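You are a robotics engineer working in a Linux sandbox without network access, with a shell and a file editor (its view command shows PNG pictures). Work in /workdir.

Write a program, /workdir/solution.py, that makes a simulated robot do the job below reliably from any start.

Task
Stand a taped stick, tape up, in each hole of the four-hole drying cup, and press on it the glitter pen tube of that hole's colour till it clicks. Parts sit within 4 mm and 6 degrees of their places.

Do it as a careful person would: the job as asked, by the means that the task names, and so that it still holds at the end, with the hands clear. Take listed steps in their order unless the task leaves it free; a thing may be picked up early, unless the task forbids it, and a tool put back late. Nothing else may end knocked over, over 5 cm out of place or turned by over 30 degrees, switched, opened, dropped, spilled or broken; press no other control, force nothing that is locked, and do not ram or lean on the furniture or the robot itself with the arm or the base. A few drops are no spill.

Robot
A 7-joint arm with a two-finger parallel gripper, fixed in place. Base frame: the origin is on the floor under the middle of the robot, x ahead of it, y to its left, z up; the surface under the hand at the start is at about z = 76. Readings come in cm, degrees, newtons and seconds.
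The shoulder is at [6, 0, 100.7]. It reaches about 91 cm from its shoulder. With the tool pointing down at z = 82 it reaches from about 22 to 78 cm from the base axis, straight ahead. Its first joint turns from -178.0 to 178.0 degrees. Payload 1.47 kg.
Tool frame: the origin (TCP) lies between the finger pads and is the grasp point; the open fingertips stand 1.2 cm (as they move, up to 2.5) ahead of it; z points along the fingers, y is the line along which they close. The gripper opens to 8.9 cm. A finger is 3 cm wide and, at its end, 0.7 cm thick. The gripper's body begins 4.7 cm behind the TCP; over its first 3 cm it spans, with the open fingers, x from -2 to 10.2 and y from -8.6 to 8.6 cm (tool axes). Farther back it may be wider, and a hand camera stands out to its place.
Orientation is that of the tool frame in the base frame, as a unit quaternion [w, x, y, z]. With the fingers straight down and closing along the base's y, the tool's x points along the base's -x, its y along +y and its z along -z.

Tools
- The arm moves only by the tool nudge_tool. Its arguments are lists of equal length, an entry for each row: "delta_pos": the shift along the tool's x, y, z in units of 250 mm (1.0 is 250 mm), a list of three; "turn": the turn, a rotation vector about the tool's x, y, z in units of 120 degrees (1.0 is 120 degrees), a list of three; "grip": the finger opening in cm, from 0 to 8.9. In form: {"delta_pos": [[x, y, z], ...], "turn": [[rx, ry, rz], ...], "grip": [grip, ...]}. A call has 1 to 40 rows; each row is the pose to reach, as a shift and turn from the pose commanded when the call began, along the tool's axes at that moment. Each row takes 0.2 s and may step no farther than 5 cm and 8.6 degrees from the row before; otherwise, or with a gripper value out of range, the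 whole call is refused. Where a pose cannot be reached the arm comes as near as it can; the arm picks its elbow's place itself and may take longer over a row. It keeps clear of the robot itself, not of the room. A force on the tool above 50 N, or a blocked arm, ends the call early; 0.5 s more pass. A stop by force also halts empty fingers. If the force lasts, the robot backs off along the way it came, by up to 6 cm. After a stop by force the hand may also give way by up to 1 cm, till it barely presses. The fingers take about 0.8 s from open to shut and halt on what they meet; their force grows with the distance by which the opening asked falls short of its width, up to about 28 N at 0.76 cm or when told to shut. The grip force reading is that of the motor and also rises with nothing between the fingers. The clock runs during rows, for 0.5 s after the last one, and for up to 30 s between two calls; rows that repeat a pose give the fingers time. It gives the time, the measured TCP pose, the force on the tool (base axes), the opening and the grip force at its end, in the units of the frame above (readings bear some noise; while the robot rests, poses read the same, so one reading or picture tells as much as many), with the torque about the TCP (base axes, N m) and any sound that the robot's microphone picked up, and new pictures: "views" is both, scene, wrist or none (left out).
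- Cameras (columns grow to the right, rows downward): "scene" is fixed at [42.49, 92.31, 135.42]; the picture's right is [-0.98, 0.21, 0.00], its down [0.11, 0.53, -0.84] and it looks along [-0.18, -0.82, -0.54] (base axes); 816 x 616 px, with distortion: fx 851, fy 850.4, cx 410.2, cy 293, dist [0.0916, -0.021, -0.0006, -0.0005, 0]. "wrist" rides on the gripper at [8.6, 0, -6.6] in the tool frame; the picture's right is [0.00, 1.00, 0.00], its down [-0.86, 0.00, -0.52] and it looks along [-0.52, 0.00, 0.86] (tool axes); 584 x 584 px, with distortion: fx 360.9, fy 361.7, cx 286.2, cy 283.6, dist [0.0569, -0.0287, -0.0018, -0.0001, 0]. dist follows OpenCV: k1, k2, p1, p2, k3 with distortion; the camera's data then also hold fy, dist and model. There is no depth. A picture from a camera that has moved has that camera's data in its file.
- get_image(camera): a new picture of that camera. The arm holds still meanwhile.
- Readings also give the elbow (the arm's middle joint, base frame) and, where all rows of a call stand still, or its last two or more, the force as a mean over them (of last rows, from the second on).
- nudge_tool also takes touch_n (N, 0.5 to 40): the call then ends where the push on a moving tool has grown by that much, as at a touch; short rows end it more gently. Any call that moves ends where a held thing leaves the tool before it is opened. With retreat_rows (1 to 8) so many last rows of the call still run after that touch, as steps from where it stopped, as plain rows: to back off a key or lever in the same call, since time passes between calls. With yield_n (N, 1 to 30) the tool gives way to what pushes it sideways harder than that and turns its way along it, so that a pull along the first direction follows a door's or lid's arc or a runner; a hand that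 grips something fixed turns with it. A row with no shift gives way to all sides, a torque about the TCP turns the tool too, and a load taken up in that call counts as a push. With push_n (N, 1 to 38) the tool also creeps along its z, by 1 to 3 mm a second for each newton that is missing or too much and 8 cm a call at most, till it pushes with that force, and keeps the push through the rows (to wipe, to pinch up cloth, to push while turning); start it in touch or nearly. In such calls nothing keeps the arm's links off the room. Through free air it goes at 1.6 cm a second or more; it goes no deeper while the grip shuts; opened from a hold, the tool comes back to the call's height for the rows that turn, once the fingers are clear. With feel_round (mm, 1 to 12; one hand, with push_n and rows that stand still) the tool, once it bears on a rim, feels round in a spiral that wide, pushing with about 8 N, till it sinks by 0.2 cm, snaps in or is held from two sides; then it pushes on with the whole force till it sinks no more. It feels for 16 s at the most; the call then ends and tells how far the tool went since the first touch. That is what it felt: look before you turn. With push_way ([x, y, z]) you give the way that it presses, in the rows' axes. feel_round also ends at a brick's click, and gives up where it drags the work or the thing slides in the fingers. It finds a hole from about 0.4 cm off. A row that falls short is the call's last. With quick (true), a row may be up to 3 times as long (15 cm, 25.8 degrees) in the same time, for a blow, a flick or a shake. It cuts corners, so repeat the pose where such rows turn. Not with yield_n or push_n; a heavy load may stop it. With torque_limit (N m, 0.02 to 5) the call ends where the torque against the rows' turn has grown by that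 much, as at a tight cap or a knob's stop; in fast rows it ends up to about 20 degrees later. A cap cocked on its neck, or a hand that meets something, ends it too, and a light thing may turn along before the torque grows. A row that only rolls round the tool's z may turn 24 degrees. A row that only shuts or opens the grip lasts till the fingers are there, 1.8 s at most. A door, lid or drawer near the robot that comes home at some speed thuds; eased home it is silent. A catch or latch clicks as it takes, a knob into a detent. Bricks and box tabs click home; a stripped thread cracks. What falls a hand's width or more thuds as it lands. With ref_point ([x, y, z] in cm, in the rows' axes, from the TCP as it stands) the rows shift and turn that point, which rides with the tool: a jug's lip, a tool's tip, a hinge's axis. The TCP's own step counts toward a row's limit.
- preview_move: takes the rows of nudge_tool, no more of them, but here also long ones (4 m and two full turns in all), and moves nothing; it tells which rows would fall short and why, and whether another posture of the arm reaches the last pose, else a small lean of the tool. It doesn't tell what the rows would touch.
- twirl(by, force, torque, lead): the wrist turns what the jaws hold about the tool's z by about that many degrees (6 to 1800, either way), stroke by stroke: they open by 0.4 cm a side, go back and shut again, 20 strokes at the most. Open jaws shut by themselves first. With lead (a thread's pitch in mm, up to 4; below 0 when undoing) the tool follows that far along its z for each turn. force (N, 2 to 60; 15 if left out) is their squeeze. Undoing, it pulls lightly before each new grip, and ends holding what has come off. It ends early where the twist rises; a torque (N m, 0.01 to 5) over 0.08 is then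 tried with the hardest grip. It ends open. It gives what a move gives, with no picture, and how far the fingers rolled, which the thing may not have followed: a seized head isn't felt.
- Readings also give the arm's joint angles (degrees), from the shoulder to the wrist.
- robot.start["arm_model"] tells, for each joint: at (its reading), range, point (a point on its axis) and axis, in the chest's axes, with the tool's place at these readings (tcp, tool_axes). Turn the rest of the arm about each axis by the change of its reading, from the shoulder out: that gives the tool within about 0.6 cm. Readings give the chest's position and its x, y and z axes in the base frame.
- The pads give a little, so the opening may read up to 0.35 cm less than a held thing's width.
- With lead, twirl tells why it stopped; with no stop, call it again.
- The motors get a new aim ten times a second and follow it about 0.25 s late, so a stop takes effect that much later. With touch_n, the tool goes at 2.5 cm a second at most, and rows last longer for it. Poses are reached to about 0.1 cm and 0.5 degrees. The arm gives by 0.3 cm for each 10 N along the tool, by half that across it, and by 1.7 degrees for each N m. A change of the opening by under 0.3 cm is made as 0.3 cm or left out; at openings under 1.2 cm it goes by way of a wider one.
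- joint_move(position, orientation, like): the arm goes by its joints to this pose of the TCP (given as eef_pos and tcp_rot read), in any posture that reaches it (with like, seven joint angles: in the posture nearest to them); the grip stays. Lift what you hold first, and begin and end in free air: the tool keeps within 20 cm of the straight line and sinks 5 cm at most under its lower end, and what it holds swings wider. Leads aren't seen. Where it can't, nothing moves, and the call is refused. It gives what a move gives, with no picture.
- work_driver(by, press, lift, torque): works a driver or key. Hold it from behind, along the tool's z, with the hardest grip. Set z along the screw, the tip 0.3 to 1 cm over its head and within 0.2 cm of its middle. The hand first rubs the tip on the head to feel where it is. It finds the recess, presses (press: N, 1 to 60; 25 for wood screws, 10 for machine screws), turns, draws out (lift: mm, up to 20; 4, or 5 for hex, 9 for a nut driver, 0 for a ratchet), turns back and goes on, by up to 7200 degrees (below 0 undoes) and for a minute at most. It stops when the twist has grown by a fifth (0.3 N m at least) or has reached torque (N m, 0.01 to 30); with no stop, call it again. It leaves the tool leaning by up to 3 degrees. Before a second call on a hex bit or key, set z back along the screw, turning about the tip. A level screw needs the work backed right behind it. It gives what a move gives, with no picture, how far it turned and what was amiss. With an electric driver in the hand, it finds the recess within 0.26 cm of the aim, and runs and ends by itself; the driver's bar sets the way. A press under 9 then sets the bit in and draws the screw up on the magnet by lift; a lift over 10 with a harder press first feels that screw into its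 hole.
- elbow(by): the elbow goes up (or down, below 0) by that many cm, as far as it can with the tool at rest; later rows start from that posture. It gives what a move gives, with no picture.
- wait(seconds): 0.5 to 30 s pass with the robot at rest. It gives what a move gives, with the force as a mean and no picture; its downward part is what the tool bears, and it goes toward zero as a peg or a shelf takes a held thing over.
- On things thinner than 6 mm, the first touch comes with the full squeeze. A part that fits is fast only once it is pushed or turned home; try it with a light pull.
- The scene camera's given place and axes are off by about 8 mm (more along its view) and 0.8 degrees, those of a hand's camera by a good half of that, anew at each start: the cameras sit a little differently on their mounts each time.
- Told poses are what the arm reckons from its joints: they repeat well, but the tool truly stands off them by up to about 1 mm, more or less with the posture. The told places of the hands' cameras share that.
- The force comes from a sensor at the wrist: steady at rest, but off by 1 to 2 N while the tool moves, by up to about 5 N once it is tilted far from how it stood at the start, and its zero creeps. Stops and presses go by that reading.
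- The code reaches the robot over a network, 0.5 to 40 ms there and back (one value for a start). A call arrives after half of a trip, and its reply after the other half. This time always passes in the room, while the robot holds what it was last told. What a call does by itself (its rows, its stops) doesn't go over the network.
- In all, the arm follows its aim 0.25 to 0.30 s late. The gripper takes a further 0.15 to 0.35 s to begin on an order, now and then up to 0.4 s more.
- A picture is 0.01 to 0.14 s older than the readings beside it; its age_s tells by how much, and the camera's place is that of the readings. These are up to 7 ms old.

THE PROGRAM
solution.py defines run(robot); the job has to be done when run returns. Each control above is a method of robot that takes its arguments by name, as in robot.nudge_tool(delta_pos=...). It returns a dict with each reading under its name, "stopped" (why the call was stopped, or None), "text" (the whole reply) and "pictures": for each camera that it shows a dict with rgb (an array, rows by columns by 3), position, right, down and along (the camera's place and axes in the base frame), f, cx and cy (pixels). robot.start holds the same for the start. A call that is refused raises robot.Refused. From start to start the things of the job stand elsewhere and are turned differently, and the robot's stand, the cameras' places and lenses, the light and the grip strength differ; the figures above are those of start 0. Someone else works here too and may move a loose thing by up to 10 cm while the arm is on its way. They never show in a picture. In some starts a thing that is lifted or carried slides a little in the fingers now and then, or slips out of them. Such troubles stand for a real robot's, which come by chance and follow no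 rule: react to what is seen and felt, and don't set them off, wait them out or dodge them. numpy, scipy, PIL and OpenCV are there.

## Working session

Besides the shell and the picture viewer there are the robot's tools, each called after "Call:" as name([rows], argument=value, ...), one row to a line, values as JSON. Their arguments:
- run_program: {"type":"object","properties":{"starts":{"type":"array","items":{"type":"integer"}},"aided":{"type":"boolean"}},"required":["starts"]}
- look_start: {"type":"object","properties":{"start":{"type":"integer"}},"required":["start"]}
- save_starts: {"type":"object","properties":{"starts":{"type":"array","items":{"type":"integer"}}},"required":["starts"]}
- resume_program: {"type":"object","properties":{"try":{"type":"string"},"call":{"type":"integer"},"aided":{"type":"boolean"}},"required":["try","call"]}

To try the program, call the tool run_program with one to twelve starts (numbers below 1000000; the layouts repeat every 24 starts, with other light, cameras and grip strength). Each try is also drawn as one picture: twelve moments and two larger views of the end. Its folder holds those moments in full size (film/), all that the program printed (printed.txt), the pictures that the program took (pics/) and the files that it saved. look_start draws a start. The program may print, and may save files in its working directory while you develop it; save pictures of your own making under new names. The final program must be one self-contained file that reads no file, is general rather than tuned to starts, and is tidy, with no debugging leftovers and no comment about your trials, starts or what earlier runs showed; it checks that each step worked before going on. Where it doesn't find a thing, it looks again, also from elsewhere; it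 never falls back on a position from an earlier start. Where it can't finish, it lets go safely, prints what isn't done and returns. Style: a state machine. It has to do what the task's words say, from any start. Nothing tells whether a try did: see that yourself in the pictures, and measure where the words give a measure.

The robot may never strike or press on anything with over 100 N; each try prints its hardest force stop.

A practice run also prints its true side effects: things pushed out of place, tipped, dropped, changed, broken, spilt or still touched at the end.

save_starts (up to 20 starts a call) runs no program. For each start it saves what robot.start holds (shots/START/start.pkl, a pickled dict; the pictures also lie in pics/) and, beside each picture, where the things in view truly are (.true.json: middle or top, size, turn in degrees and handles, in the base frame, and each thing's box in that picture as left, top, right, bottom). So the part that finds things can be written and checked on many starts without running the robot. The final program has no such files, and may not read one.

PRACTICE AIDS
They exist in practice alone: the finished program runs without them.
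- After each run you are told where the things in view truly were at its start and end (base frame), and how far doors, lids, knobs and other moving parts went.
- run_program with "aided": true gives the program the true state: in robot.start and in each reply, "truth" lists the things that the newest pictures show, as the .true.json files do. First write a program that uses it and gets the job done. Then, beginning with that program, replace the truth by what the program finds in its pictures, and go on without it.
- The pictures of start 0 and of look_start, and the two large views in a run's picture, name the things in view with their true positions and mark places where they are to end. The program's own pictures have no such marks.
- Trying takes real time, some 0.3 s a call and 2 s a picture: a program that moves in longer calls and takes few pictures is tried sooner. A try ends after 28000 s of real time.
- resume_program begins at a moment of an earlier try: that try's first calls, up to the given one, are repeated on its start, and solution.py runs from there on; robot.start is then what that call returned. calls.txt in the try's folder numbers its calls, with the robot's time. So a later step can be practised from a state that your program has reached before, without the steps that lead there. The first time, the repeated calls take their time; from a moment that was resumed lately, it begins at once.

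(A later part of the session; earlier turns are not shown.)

View /workdir/tmp/sc0.png

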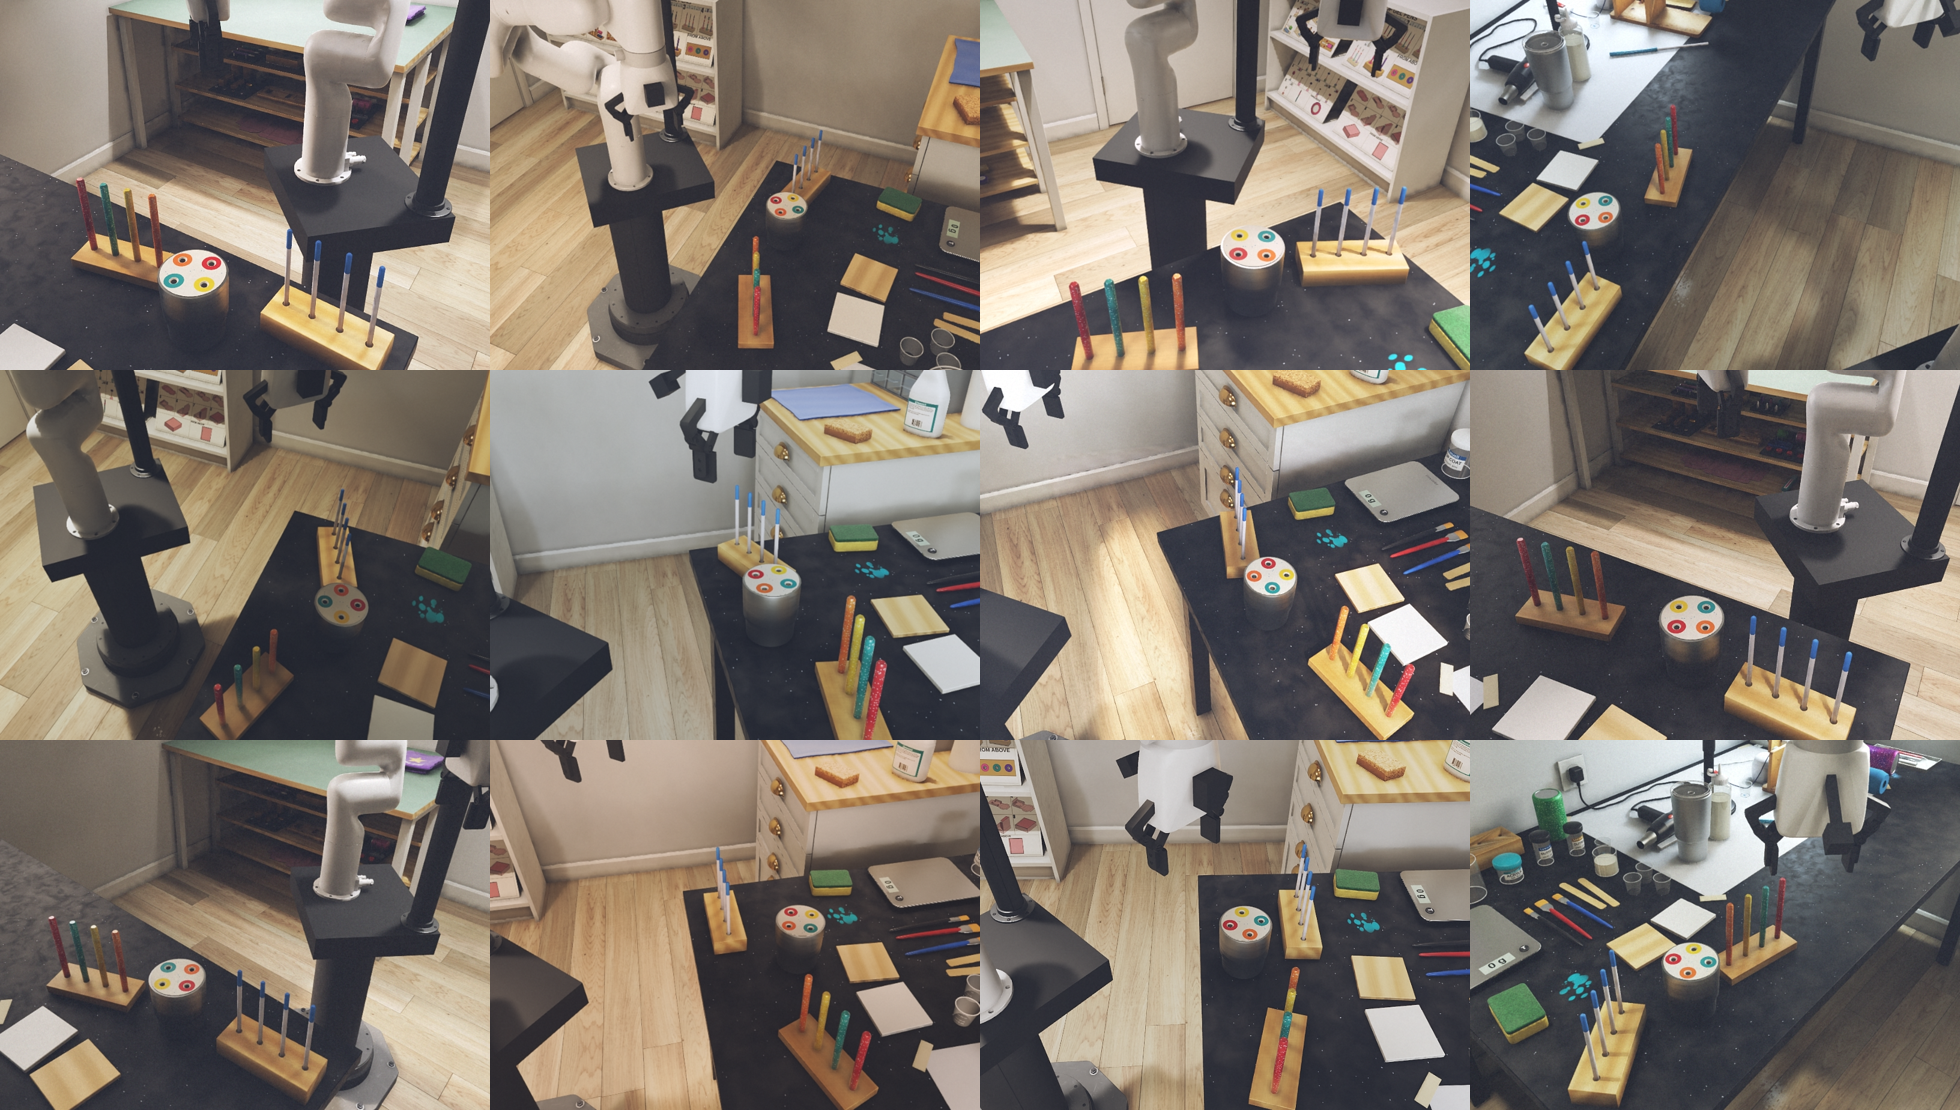

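View /workdir/tmp/sc1.png

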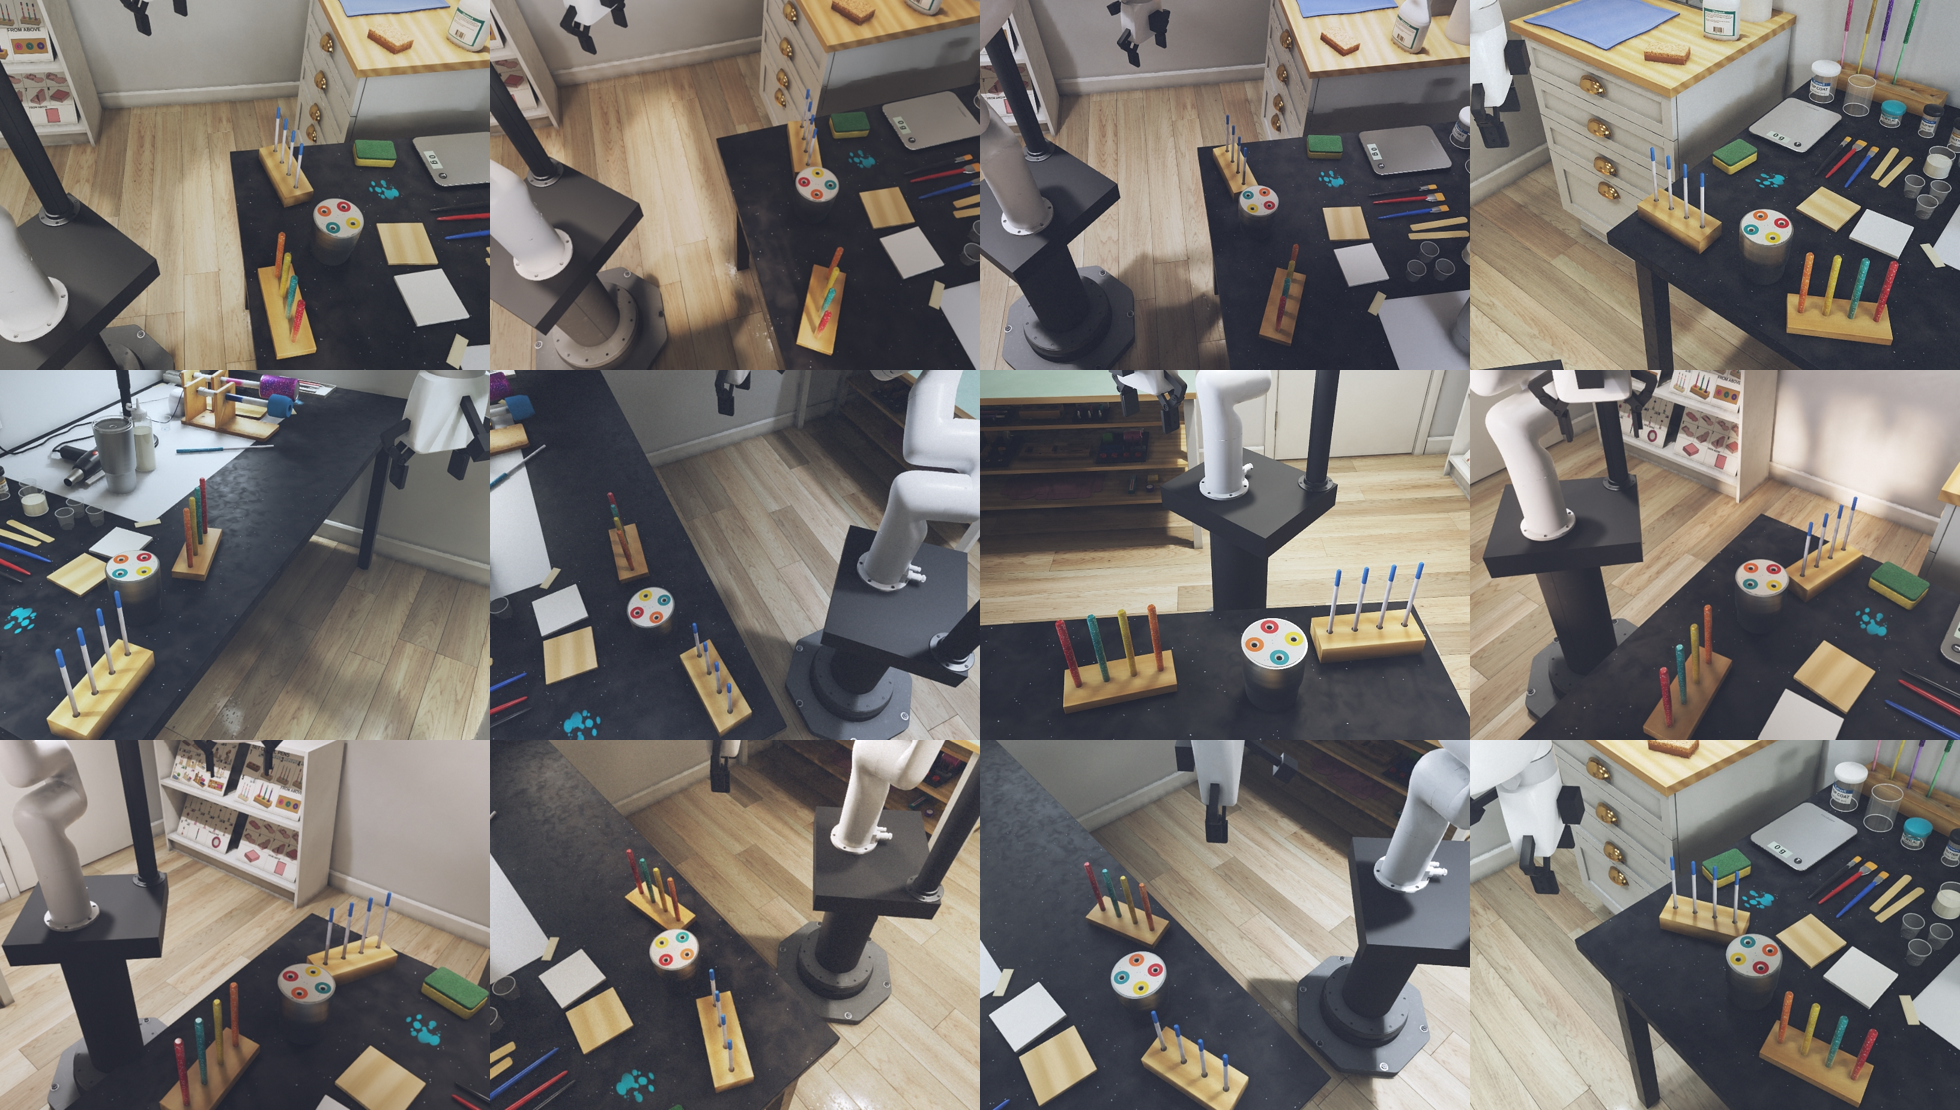

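View /workdir/tmp/wr0.png

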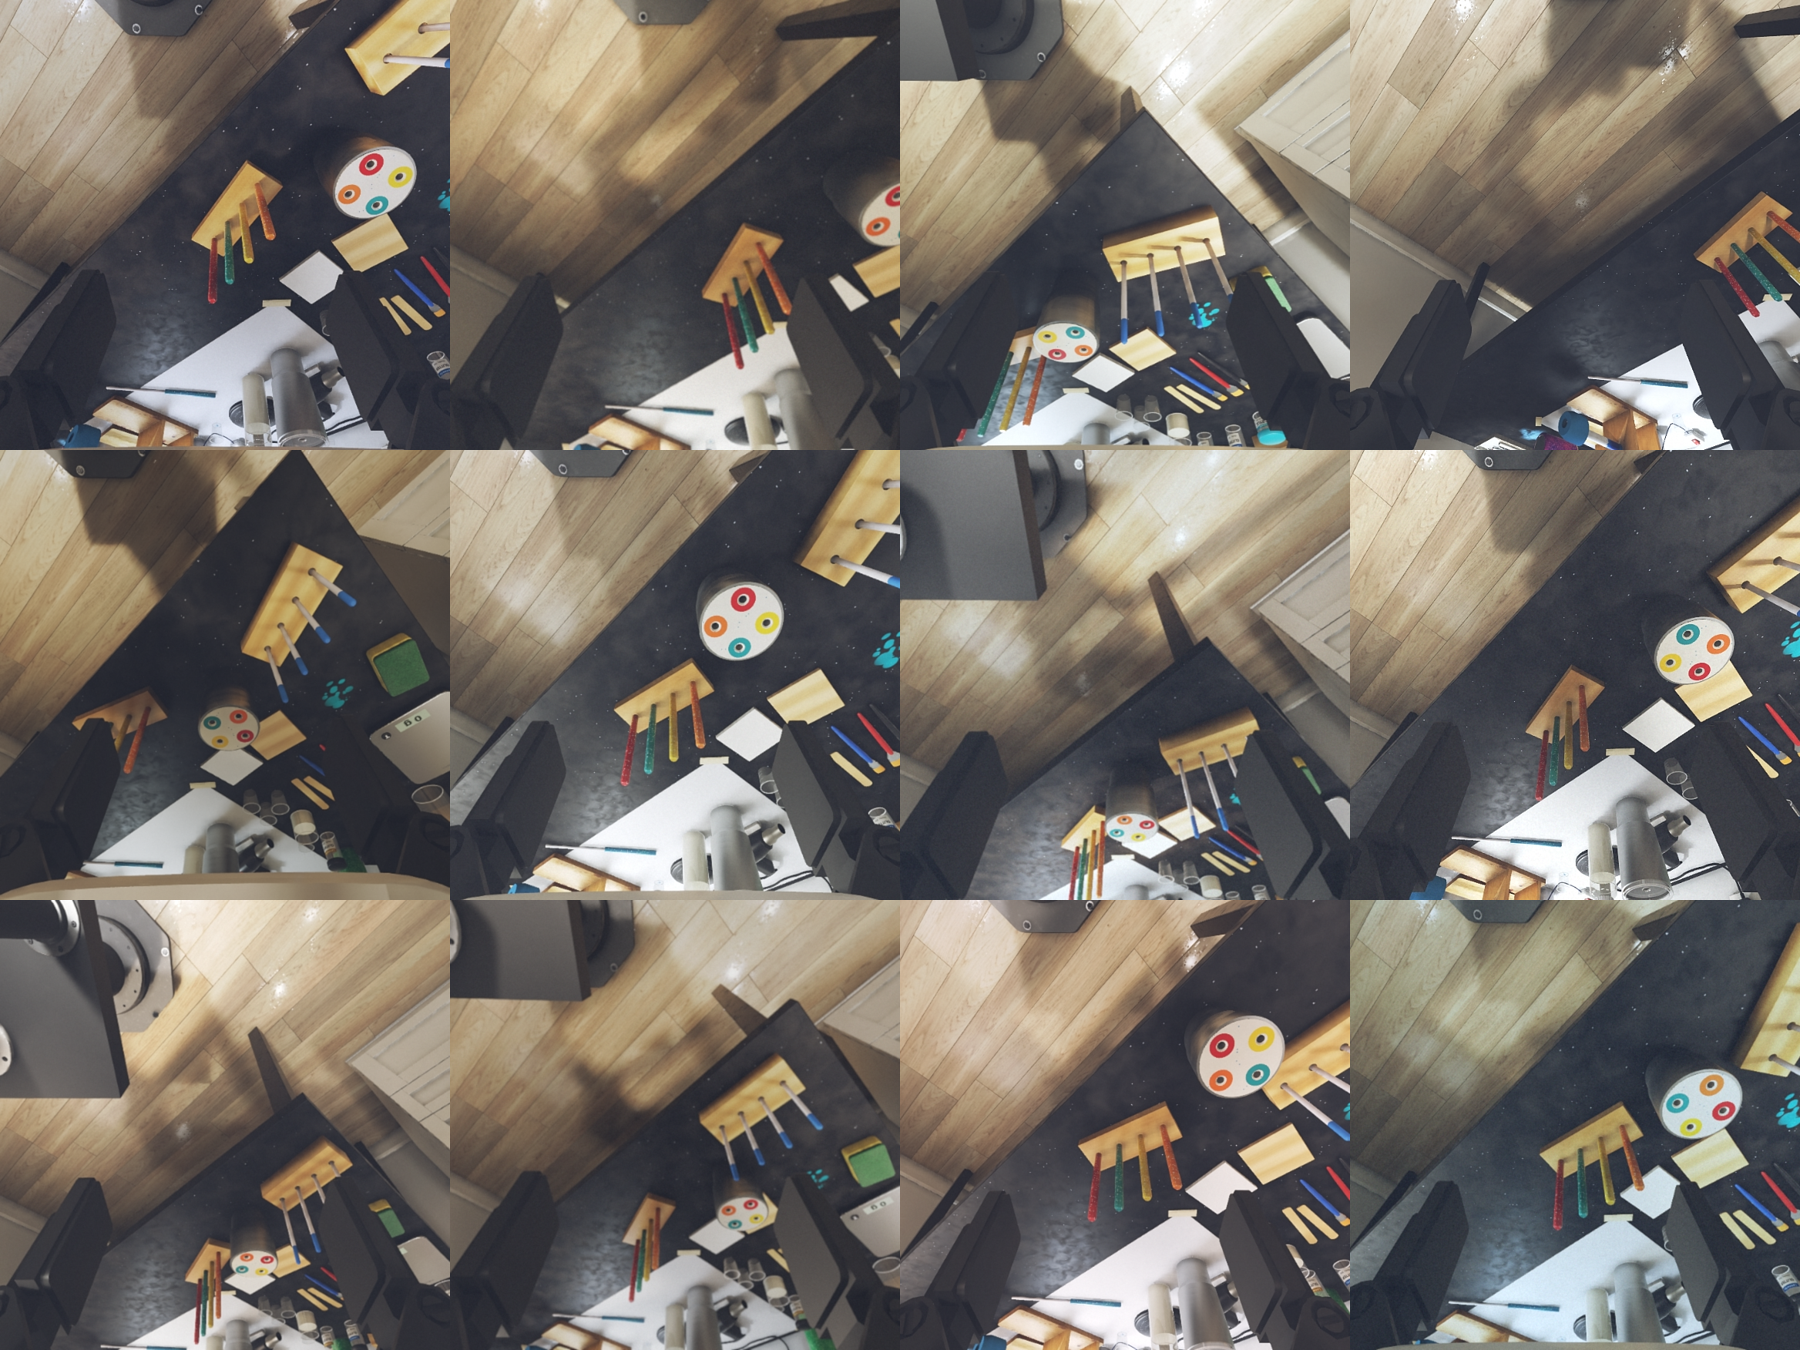

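Call:
look_start(start=18)

```text
clock: 0.0
eef_pos: [38.05, 13.4, 108.41]
tcp_rot: [0.0, -0.001, 1.0, 0.0]
contact_force: [0.0, 0.0, 0.0]
wrist_torque: [0.0, 0.0, 0.0]
width: 8.88
grasp_force: 0.0
joint angles: [73.0, -33.9, -36.4, 121.2, -19.3, 87.3, -137.6]
elbow: [5.22, -13.2, 127.41]
chest position: [0.0, -0.01, 100.69]
chest axes: [[1.0, 0.0004, 0.0], [-0.0004, 1.0, 0.0], [0.0, 0.0, 1.0]]
pictures: runs/003_start18/pics/000_scene.png, runs/003_start18/pics/000_wrist.png
```

```bash
cd /workdir; python3 - <<'E'
from PIL import Image
a=Image.open('shots/18/pics/000_scene.png').crop((100,280,780,600)).resize((2040,960),Image.LANCZOS)
a.save('tmp/a.png')
import pickle,numpy as np
from scipy.spatial.transform import Rotation as R
for s in range(24):
    d=pickle.load(open(f'shots/{s}/start.pkl','rb'))
    q=d['tcp_rot'];Rm=R.from_quat([q[1],q[2],q[3],q[0]]).as_matrix()
    w=d['pictures']['wrist']
    print(s,np.round(Rm.T@(w['position']-d['eef_pos']),2),np.round(Rm.T@w['along'],3),w['f'],w['fy'],w['cx'],w['cy'],w['dist'],d['pictures']['scene']['f'])
E
```

```text
0 [ 8.66  0.02 -6.67] [-0.518  0.002  0.856] 360.9 361.7 286.2 283.6 [ 0.0569 -0.0287 -0.0018 -0.0001  0.    ] 851.0
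1 [ 8.66  0.01 -6.67] [-0.518  0.     0.856] 360.9 361.7 286.2 283.6 [ 0.0569 -0.0287 -0.0018 -0.0001  0.    ] 851.0
2 [ 8.68  0.   -6.68] [-0.516 -0.001  0.857] 360.9 361.7 286.2 283.6 [ 0.0569 -0.0287 -0.0018 -0.0001  0.    ] 851.0
3 [ 8.63  0.02 -6.69] [-0.518  0.     0.855] 360.9 361.7 286.2 283.6 [ 0.0569 -0.0287 -0.0018 -0.0001  0.    ] 851.0
4 [ 8.66  0.   -6.69] [-0.518  0.     0.855] 360.9 361.7 286.2 283.6 [ 0.0569 -0.0287 -0.0018 -0.0001  0.    ] 737.7
5 [ 8.63  0.06 -6.67] [-0.516 -0.     0.856] 360.9 361.7 286.2 283.6 [ 0.0569 -0.0287 -0.0018 -0.0001  0.    ] 839.1
6 [ 8.67  0.   -6.69] [-0.516  0.001  0.856] 360.9 361.7 286.2 283.6 [ 0.0569 -0.0287 -0.0018 -0.0001  0.    ] 842.0
7 [ 8.67  0.04 -6.67] [-0.518 -0.001  0.855] 360.9 361.7 286.2 283.6 [ 0.0569 -0.0287 -0.0018 -0.0001  0.    ] 851.0
8 [ 8.64  0.03 -6.65] [-0.516 -0.001  0.856] 360.9 361.7 286.2 283.6 [ 0.0569 -0.0287 -0.0018 -0.0001  0.    ] 771.4
9 [ 8.68 -0.01 -6.68] [-0.516  0.001  0.857] 360.9 361.7 286.2 283.6 [ 0.0569 -0.0287 -0.0018 -0.0001  0.    ] 779.3
10 [ 8.66  0.01 -6.66] [-0.516  0.     0.857] 360.9 361.7 286.2 283.6 [ 0.0569 -0.0287 -0.0018 -0.0001  0.    ] 800.6
11 [ 8.61 -0.02 -6.68] [-0.518  0.001  0.856] 360.9 361.7 286.2 283.6 [ 0.0569 -0.0287 -0.0018 -0.0001  0.    ] 851.0
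12 [ 8.63  0.02 -6.67] [-0.516 -0.001  0.856] 360.9 361.7 286.2 283.6 [ 0.0569 -0.0287 -0.0018 -0.0001  0.    ] 700.9
13 [ 8.67 -0.02 -6.67] [-0.516 -0.     0.857] 360.9 361.7 286.2 283.6 [ 0.0569 -0.0287 -0.0018 -0.0001  0.    ] 718.5
14 [ 8.65 -0.02 -6.66] [-0.518  0.001  0.856] 360.9 361.7 286.2 283.6 [ 0.0569 -0.0287 -0.0018 -0.0001  0.    ] 851.0
15 [ 8.64  0.01 -6.67] [-0.517  0.001  0.856] 360.9 361.7 286.2 283.6 [ 0.0569 -0.0287 -0.0018 -0.0001  0.    ] 851.0
16 [ 8.65  0.01 -6.65] [-0.517 -0.     0.856] 360.9 361.7 286.2 283.6 [ 0.0569 -0.0287 -0.0018 -0.0001  0.    ] 851.0
17 [ 8.66 -0.03 -6.69] [-0.519 -0.002  0.855] 360.9 361.7 286.2 283.6 [ 0.0569 -0.0287 -0.0018 -0.0001  0.    ] 670.1
18 [ 8.61  0.02 -6.66] [-0.519 -0.001  0.855] 360.9 361.7 286.2 283.6 [ 0.0569 -0.0287 -0.0018 -0.0001  0.    ] 851.0
19 [ 8.63  0.   -6.65] [-0.517 -0.001  0.856] 360.9 361.7 286.2 283.6 [ 0.0569 -0.0287 -0.0018 -0.0001  0.    ] 778.5
20 [ 8.65  0.   -6.67] [-0.518  0.001  0.855] 360.9 361.7 286.2 283.6 [ 0.0569 -0.0287 -0.0018 -0.0001  0.    ] 756.1
21 [ 8.64 -0.02 -6.69] [-0.515  0.001  0.857] 360.9 361.7 286.2 283.6 [ 0.0569 -0.0287 -0.0018 -0.0001  0.    ] 698.4
22 [ 8.63  0.   -6.68] [-0.516 -0.     0.856] 360.9 361.7 286.2 283.6 [ 0.0569 -0.0287 -0.0018 -0.0001  0.    ] 736.7
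23 [ 8.62 -0.02 -6.69] [-0.517 -0.     0.856] 360.9 361.7 286.2 283.6 [ 0.0569 -0.0287 -0.0018 -0.0001  0.    ] 851.0
```

View /workdir/tmp/a.png

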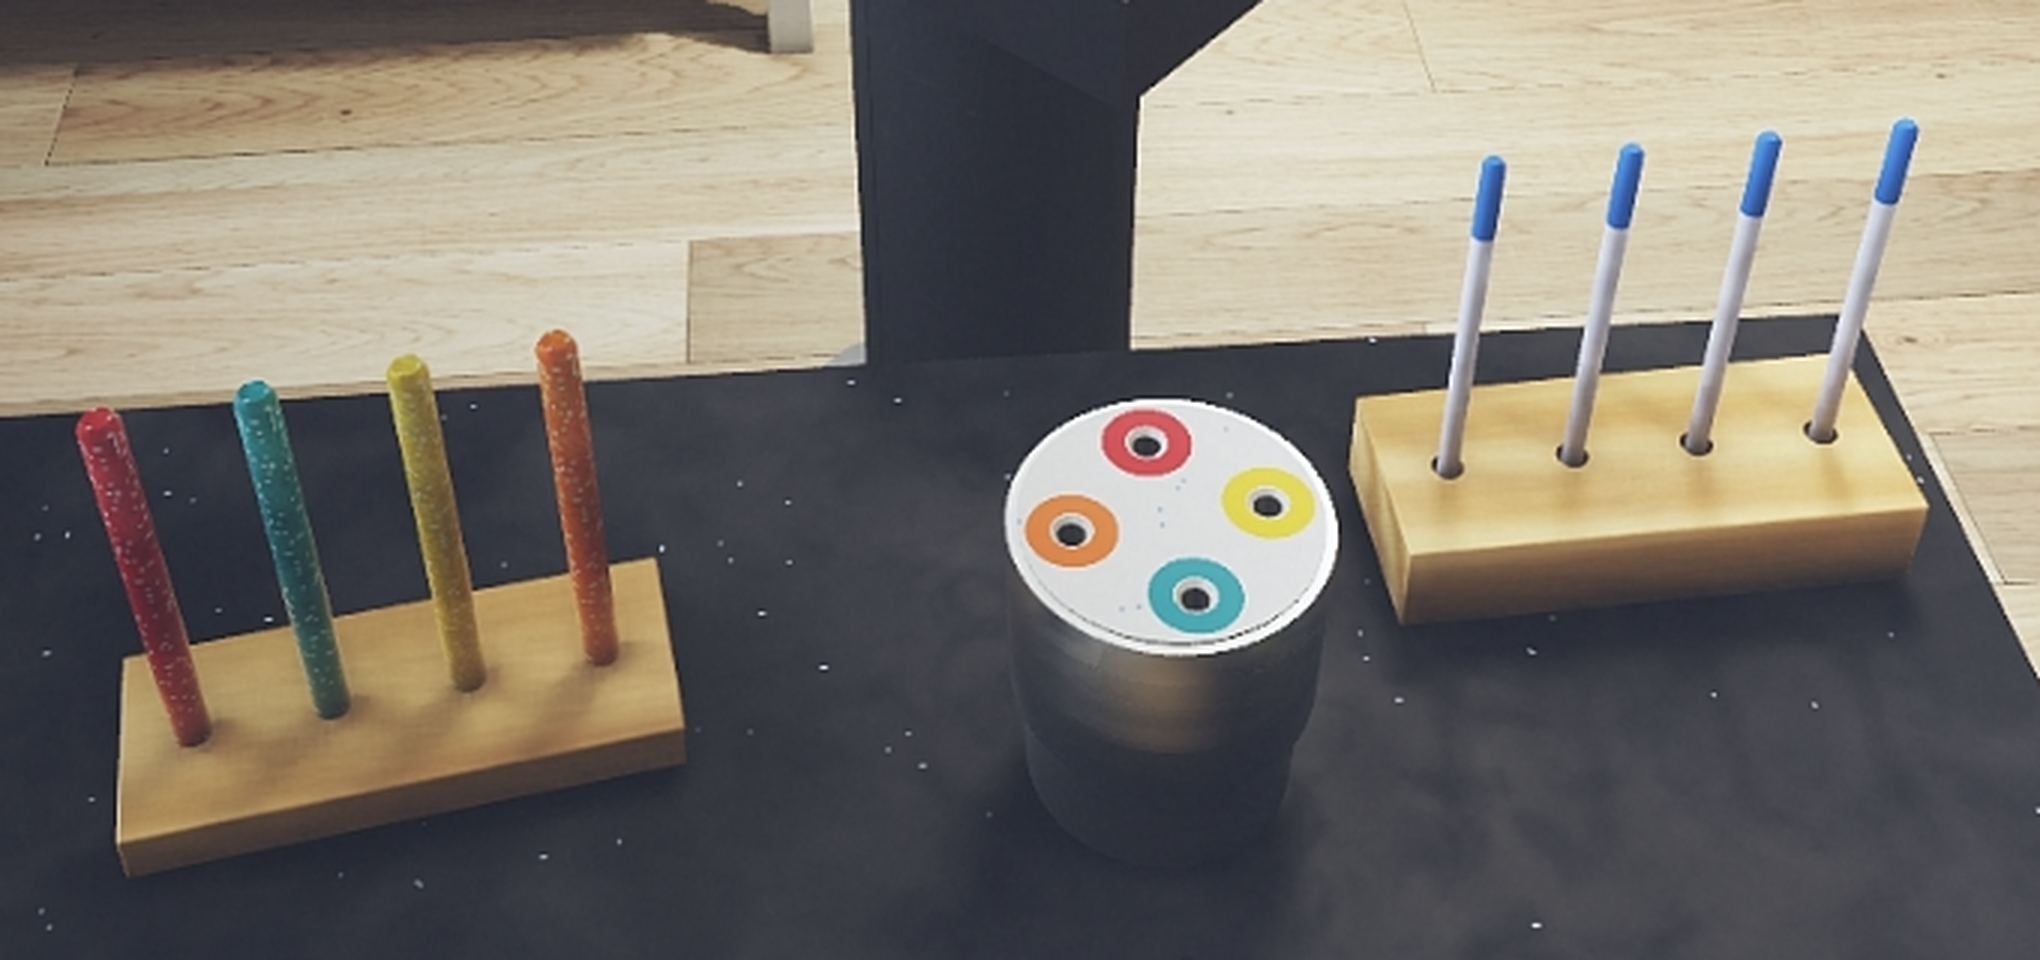

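```bash
cd /workdir; cat > dev/kin.py <<'E'
import numpy as np,pickle
from scipy.spatial.transform import Rotation as Rot
from scipy.optimize import least_squares
d=pickle.load(open('/workdir/shots/0/start.pkl','rb'))
M=d['arm_model']
def fk(q):
    R=np.eye(3);t=np.zeros(3)
    for a,p,x,qq in zip(M['at'],M['point'],M['axis'],q):
        x=np.array(x)/np.linalg.norm(x);p=np.array(p)
        Ri=Rot.from_rotvec(x*np.radians(qq-a)).as_matrix()
        t=t+R@(p-Ri@p);R=R@Ri
    return R@np.array(M['tcp'])+t+[0,0,100.7],R@np.array(M['tool_axes']).T
def frame(az,tilt):
    a,t=np.radians([az,tilt]);o=np.array([np.cos(a),np.sin(a),0]);u=np.array([0,0,1.])
    z=np.sin(t)*o-np.cos(t)*u;x=-np.cos(t)*o-np.sin(t)*u
    return np.column_stack([x,np.cross(z,x),z])
lo,hi=np.array(M['range']).T
def ik(p,R,q0):
    def f(q):
        pp,RR=fk(q)
        return np.r_[pp-p,np.degrees(Rot.from_matrix(RR@R.T).as_rotvec()),0.003*(q-q0)]
    r=least_squares(f,np.clip(q0,lo+9,hi-9),bounds=(lo+8,hi-8))
    return r.x,np.abs(r.fun[:6]).max()
if __name__=='__main__':
  for tilt in (0,25,32,40):
    for r,z in ((46,92),(73,92),(73,108),(71,112),(71,122)):
        s=''
        for da in (-60,-40,-20,0,20,40):
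            p=np.array([6+r*np.cos(.8),r*np.sin(.8),z])
            q,e=ik(p,frame(46+da,tilt),np.array([60,10,-20,80,-10,70,-150.]))
            s+=' | %4.1f J3 %4.0f J7 %4.0f'%(e,q[2],q[6])
        print(tilt,r,z,s)
E
python3 dev/kin.py
```

```text
0 46 92  |  0.0 J3  -17 J7 -121 |  0.0 J3  -17 J7 -141 |  0.0 J3  -17 J7 -161 |  0.0 J3   87 J7 -167 |  0.0 J3   95 J7 -167 |  0.4 J3  125 J7 -167
0 73 92  |  1.4 J3   -1 J7 -120 |  1.4 J3   -1 J7 -140 |  1.4 J3   -1 J7 -160 |  1.6 J3   90 J7 -167 |  5.9 J3  102 J7 -167 | 13.4 J3  105 J7 -167
0 73 108  |  4.2 J3   -0 J7 -120 |  4.2 J3   -0 J7 -140 |  4.2 J3   -0 J7 -160 |  4.4 J3   95 J7 -167 |  8.4 J3  114 J7 -167 | 15.6 J3  123 J7 -167
0 71 112  |  4.2 J3   -0 J7 -120 |  4.2 J3   -0 J7 -140 |  4.2 J3   -0 J7 -160 |  4.3 J3   93 J7 -167 |  8.2 J3  117 J7 -167 | 15.1 J3  128 J7 -167
0 71 122  |  6.7 J3   -0 J7 -120 |  6.7 J3   -0 J7 -140 |  6.7 J3   -0 J7 -160 |  6.8 J3   87 J7 -167 | 10.5 J3  121 J7 -167 | 16.9 J3  135 J7 -167
25 46 92  |  0.0 J3  -11 J7  -88 |  0.0 J3  -11 J7 -109 |  0.0 J3  -14 J7 -136 |  0.0 J3  -33 J7 -167 |  0.0 J3  -76 J7 -167 |  2.6 J3  -64 J7 -167
25 73 92  |  0.0 J3  -22 J7 -113 |  0.0 J3  -18 J7 -132 |  0.0 J3  -11 J7 -155 |  0.0 J3   24 J7 -167 |  1.2 J3   97 J7 -167 | 10.2 J3   96 J7 -167
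25 73 108  |  1.4 J3  -26 J7 -120 |  0.0 J3  -17 J7 -138 |  0.0 J3  -12 J7 -159 |  0.0 J3   43 J7 -167 |  3.4 J3  113 J7 -167 | 12.2 J3  120 J7 -167
25 71 112  |  1.3 J3  -26 J7 -121 |  0.0 J3  -17 J7 -139 |  0.0 J3  -13 J7 -159 |  0.0 J3   47 J7 -167 |  3.2 J3  117 J7 -167 | 11.9 J3  126 J7 -167
25 71 122  |  4.2 J3  -29 J7 -124 |  2.5 J3  -22 J7 -142 |  1.5 J3  -12 J7 -161 |  1.3 J3   97 J7 -167 |  5.6 J3  123 J7 -167 | 13.5 J3  135 J7 -167
32 46 92  |  0.0 J3   -9 J7  -79 |  0.0 J3   -9 J7  -96 |  0.0 J3  -11 J7 -121 |  0.0 J3  -23 J7 -165 |  0.0 J3  -76 J7 -167 |  3.1 J3  -71 J7 -167
32 73 92  |  0.0 J3  -26 J7 -107 |  0.0 J3  -22 J7 -126 |  0.0 J3  -14 J7 -150 |  0.0 J3   18 J7 -167 |  0.2 J3   93 J7 -167 |  9.3 J3   91 J7 -167
32 73 108  |  0.4 J3  -30 J7 -118 |  0.0 J3  -20 J7 -133 |  0.0 J3  -14 J7 -155 |  0.0 J3   37 J7 -167 |  2.2 J3  111 J7 -167 | 11.3 J3  117 J7 -167
32 71 112  |  0.4 J3  -31 J7 -120 |  0.0 J3  -20 J7 -134 |  0.0 J3  -15 J7 -156 |  0.0 J3   43 J7 -167 |  2.0 J3  117 J7 -167 | 11.1 J3  124 J7 -167
32 71 122  |  3.3 J3  -36 J7 -124 |  1.3 J3  -27 J7 -142 |  0.0 J3  -13 J7 -160 |  0.0 J3   63 J7 -167 |  4.2 J3  123 J7 -167 | 12.5 J3  134 J7 -167
40 46 92  |  0.0 J3   -8 J7  -68 |  0.0 J3   -9 J7  -80 |  0.0 J3  -14 J7  -94 |  0.0 J3   -8 J7 -156 |  0.0 J3  -77 J7 -167 |  3.5 J3  -81 J7 -167
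40 73 92  |  0.0 J3  -31 J7 -101 |  0.0 J3  -29 J7 -116 |  0.0 J3  -21 J7 -141 |  0.0 J3   10 J7 -167 |  0.0 J3   72 J7 -167 |  8.3 J3   85 J7 -167
40 73 108  |  0.0 J3  -28 J7 -112 |  0.0 J3  -24 J7 -126 |  0.0 J3  -17 J7 -149 |  0.0 J3   31 J7 -167 |  0.9 J3  109 J7 -167 | 10.3 J3  113 J7 -167
40 71 112  |  0.0 J3  -28 J7 -114 |  0.0 J3  -23 J7 -127 |  0.0 J3  -17 J7 -150 |  0.0 J3   39 J7 -167 |  0.7 J3  115 J7 -167 | 10.1 J3  121 J7 -167
40 71 122  |  2.3 J3  -44 J7 -124 |  0.0 J3  -23 J7 -137 |  0.0 J3  -16 J7 -156 |  0.0 J3   49 J7 -167 |  2.8 J3  122 J7 -167 | 11.5 J3  132 J7 -167
```

```bash
cd /workdir; cat > dev/lib0.py <<'E'
import numpy as np, cv2, pickle, time
from scipy.spatial.transform import Rotation as Rot
UP=np.array([0,0,1.])
def frame(az,tilt):
    a,t=np.radians([az,tilt]);o=np.array([np.cos(a),np.sin(a),0])
    z=np.sin(t)*o-np.cos(t)*UP;x=np.cos(t)*o+np.sin(t)*UP
    return np.column_stack([x,np.cross(z,x),z])
def azim(p): return np.degrees(np.arctan2(p[1],p[0]-6))
def outw(az): return np.array([np.cos(np.radians(az)),np.sin(np.radians(az)),0])
class Arm:
    def __init__(s,robot):
        s.r=robot;s.last=robot.start;s.grip=robot.start['width'];s.log=[];s.n=0
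    @property
    def p(s): return np.array(s.last['eef_pos'],float)
    @property
    def R(s):
        q=s.last['tcp_rot'];return Rot.from_quat([q[1],q[2],q[3],q[0]]).as_matrix()
    def note(s,tag,r):
        s.n+=1
        if 'eef_pos' in r: s.last=r
        print(s.n,tag,'t',r.get('clock'),r.get('eef_pos'),r.get('tcp_rot'),'F',r.get('contact_force'),'w',r.get('width'),r.get('grasp_force'),'J',r.get('joint angles'),r.get('stopped'))
        s.log.append((tag,r))
        return r
    def move(s,p=None,R=None,grip=None,step=4.,views='none',hold=0,tag='',**kw):
        p0,R0=s.p,s.R
        p=p0 if p is None else np.array(p,float);R=R0 if R is None else R
        if grip is not None: s.grip=grip
        d=R0.T@(p-p0);w=np.degrees(Rot.from_matrix(R0.T@R).as_rotvec())
        n=int(max(1,np.ceil(np.linalg.norm(d)/step),np.ceil(np.linalg.norm(w)/7)))
        f=np.r_[np.arange(1,n+1)/n,np.ones(hold)]
        r=s.r.nudge_tool(delta_pos=(f[:,None]*d/25).tolist(),turn=(f[:,None]*w/120).tolist(),grip=[float(min(8.9,s.grip))]*len(f),views=views,**kw)
        return s.note(tag,r)
    def save(s):
        pickle.dump(s.log,open('log.pkl','wb'))
def things(r,name): return [t for t in (r['truth']['things'] if isinstance(r['truth'],dict) else r['truth']) if t['name']==name]
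def ray(c,u,v):
    K=np.array([[c['f'],0,c['cx']],[0,c['fy'],c['cy']],[0,0,1]])
    x,y=cv2.undistortPoints(np.array([[[u,v]]],float),K,np.array(c['dist'])).ravel()
    return x*c['right']+y*c['down']+c['along']
E
cat > dev/e1.py <<'E'
def run(robot):
    a=Arm(robot)
    try:
        print(robot.start['truth'])
        cup=np.array(things(robot.start,'four-hole drying cup')[0]['centre']);cup[2]=87.2
        st=[np.array(t['centre']) for t in things(robot.start,'taped stick')]
        tu=[np.array(t['centre']) for t in things(robot.start,'glitter pen tube')]
        az=azim(cup);T=25
        r=a.move(cup-10*outw(az)+UP*24,frame(az,T),views='both',tag='survey');print(r['text'])
        a.move(cup-8*outw(az)+UP*17,frame(az,T),views='wrist',tag='cup')
        a.move(cup-6*outw(az)+UP*8,frame(az,T),views='wrist',tag='cup')
        a.move(a.p+UP*10)
        s=st[-1]+UP*8.3;az=azim(s)-15
        a.move(s+UP*8-6*outw(az),frame(az,T),grip=2.6,views='wrist',tag='prestick')
        a.move(s+UP*4,frame(az,T),views='wrist',tag='prestick')
        a.move(s-UP*1.2,frame(az,T),views='both',step=1.5,tag='at')
        r=a.move(grip=0,views='both',tag='shut');print(r['text'])
        a.move(a.p+UP*5,step=1,views='both',tag='lift')
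        a.move(a.p+UP*9,step=2,views='both',tag='lift')
        az=azim(cup)
        r=a.move(cup-8*outw(az)+UP*18,frame(az,T),views='both',tag='cup');print(r['truth'])
    finally:
        a.save()
E
cat dev/lib0.py dev/e1.py > solution.py
```

```text
(no output)
```

Call:
run_program(starts=[0], aided=true)

```text
start 0: the program ran to its end; ended at 17 s after 11 calls; force stops 0; side effects: dry stick is still touched; picture: runs/004_start0/film.png
truly, at the start (base frame, cm): four-hole drying cup middle [39.2, 40.5, 81.6], turned -112.0 degrees; taped stick middle [17.6, 50.7, 84.8], turned -46.0 degrees; taped stick middle [20.5, 47.7, 84.8], turned -46.0 degrees; taped stick middle [23.4, 44.7, 84.8], turned -46.0 degrees; taped stick middle [26.4, 41.7, 84.8], turned -46.0 degrees; glitter pen tube middle [50.6, 23.3, 84.8], turned -33.0 degrees; glitter pen tube middle [43.6, 27.9, 84.8], turned -33.0 degrees; glitter pen tube middle [54.2, 21.0, 84.8], turned -33.0 degrees; glitter pen tube middle [47.1, 25.6, 84.8], turned -33.0 degrees; peg block middle [48.9, 24.4, 78.3], turned -33.0 degrees; stick block middle [22.0, 46.2, 77.8], turned -46.0 degrees
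truly, at the end (base frame, cm): four-hole drying cup middle [39.2, 40.5, 81.6], turned -112.0 degrees; taped stick middle [17.6, 50.7, 84.8], turned -46.0 degrees; taped stick middle [20.5, 47.7, 84.8], turned -46.0 degrees; taped stick middle [23.5, 44.7, 84.8], turned -46.0 degrees; taped stick middle [34.1, 34.3, 98.3], turned -45.0 degrees; glitter pen tube middle [50.6, 23.3, 84.8], turned -33.0 degrees; glitter pen tube middle [43.6, 27.9, 84.8], turned -33.0 degrees; glitter pen tube middle [54.2, 21.0, 84.8], turned -33.0 degrees; glitter pen tube middle [47.1, 25.6, 84.8], turned -33.0 degrees; stick block middle [22.0, 46.2, 77.8], turned -46.0 degrees; peg block middle [48.9, 24.4, 78.3], turned -33.0 degrees; wooden coaster middle [55.8, 49.5, 76.4], turned -50.0 degrees; tile coaster middle [64.3, 41.0, 76.4], turned -41.0 degrees; sponge middle [38.5, 69.0, 77.6]
40.0, -200.0]
chest position: [-0.02, 0.01, 100.7]
chest axes: [[1.0, 0.0, 0.0], [0.0, 1.0, 0.0], [0.0, 0.0, 1.0]]
9 lift t 14.1 [26.4, 41.63, 96.87] [-0.09, 0.888, 0.405, 0.198] F [0.0, -0.6, -0.7] w 0.72 27.7 J [24.1, -20.6, 41.2, 141.8, 12.2, 30.1, 8.1] None
10 lift t 15.6 [26.38, 41.62, 105.79] [-0.09, 0.888, 0.405, 0.198] F [0.2, -0.7, -0.2] w 0.72 27.5 J [25.8, -26.1, 35.7, 131.1, 13.2, 46.2, 5.7] None
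11 cup t 16.8 [34.06, 34.33, 105.24] [-0.092, 0.884, 0.415, 0.197] F [0.5, -0.7, -0.8] w 0.72 27.6 J [25.7, -27.4, 22.0, 136.0, 15.7, 45.2, -11.4] None
[{'name': 'four-hole drying cup', 'centre': [39.2, 40.5, 81.6], 'size': [9.5, 9.3, 11.2], 'yaw': -112.0, 'tilt': 0, 'foot_top_z': [76.0, 87.2]}, {'name': 'taped stick', 'centre': [17.6, 50.7, 84.8], 'size': [0.7, 0.7, 16.5], 'yaw': -46.0, 'tilt': 0, 'foot_top_z': [76.6, 93.1]}, {'name': 'taped stick', 'centre': [20.5, 47.7, 84.8], 'size': [0.7, 0.7, 16.5], 'yaw': -46.0, 'tilt': 0, 'foot_top_z': [76.6, 93.1]}, {'name': 'taped stick', 'centre': [23.5, 44.7, 84.8], 'size': [0.7, 0.7, 16.5], 'yaw': -46.0, 'tilt': 0, 'foot_top_z': [76.6, 93.1]}, {'name': 'taped stick', 'centre': [34.1, 34.3, 98.3], 'size': [0.7, 0.7, 16.5], 'yaw': -45.0, 'tilt': 0, 'foot_top_z': [90.0, 106.5]}, {'name': 'glitter pen tube', 'centre': [50.6, 23.3, 84.8], 'size': [1.2, 1.2, 14.0], 'yaw': -33.0, 'tilt': 0, 'foot_top_z': [77.8, 91.8]}, {'name': 'glitter pen tube', 'centre': [43.6, 27.9, 84.8], 'size': [1.2, 1.2, 14.0], 'yaw': -33.0, 'tilt': 0, 'foot_top_z': [77.8, 91.8]}, {'name': 'glitter pen tube', 'centre': [54.2, 21.0, 84.8], 'size': [1.2, 1.2, 14.0], 'yaw': -33.0, 'tilt': 0, 'foot_top_z': [77.8, 91.8]}, {'name': 'glitter pen tube', 'centre': [47.1, 25.6, 84.8], 'size': [1.2, 1.2, 14.0], 'yaw': -33.0, 'tilt': 0, 'foot_top_z': [77.8, 91.8]}, {'name': 'stick block', 'centre': [22.0, 46.2, 77.8], 'size': [17.0, 7.0, 3.6], 'yaw': -46.0, 'tilt': 0, 'foot_top_z': [76.0, 79.6]}, {'name': 'peg block', 'centre': [48.9, 24.4, 78.3], 'size': [17.0, 7.0, 4.6], 'yaw': -33.0, 'tilt': 0, 'foot_top_z': [76.0, 80.6]}, {'name': 'wooden coaster', 'centre': [55.8, 49.5, 76.4], 'size': [10.0, 10.0, 0.8], 'yaw': -50.0, 'tilt': 0, 'foot_top_z': [76.0, 76.8]}, {'name':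 'tile coaster', 'centre': [64.3, 41.0, 76.4], 'size': [10.0, 10.0, 0.8], 'yaw': -41.0, 'tilt': 0, 'foot_top_z': [76.0, 76.8]}, {'name': 'sponge', 'centre': [38.5, 69.0, 77.6], 'corners': [[40.5, 74.0, 76.3], [33.1, 68.8, 76.3], [36.6, 63.9, 77.7], [43.9, 69.1, 78.9]], 'top_z': 79.2}]
```

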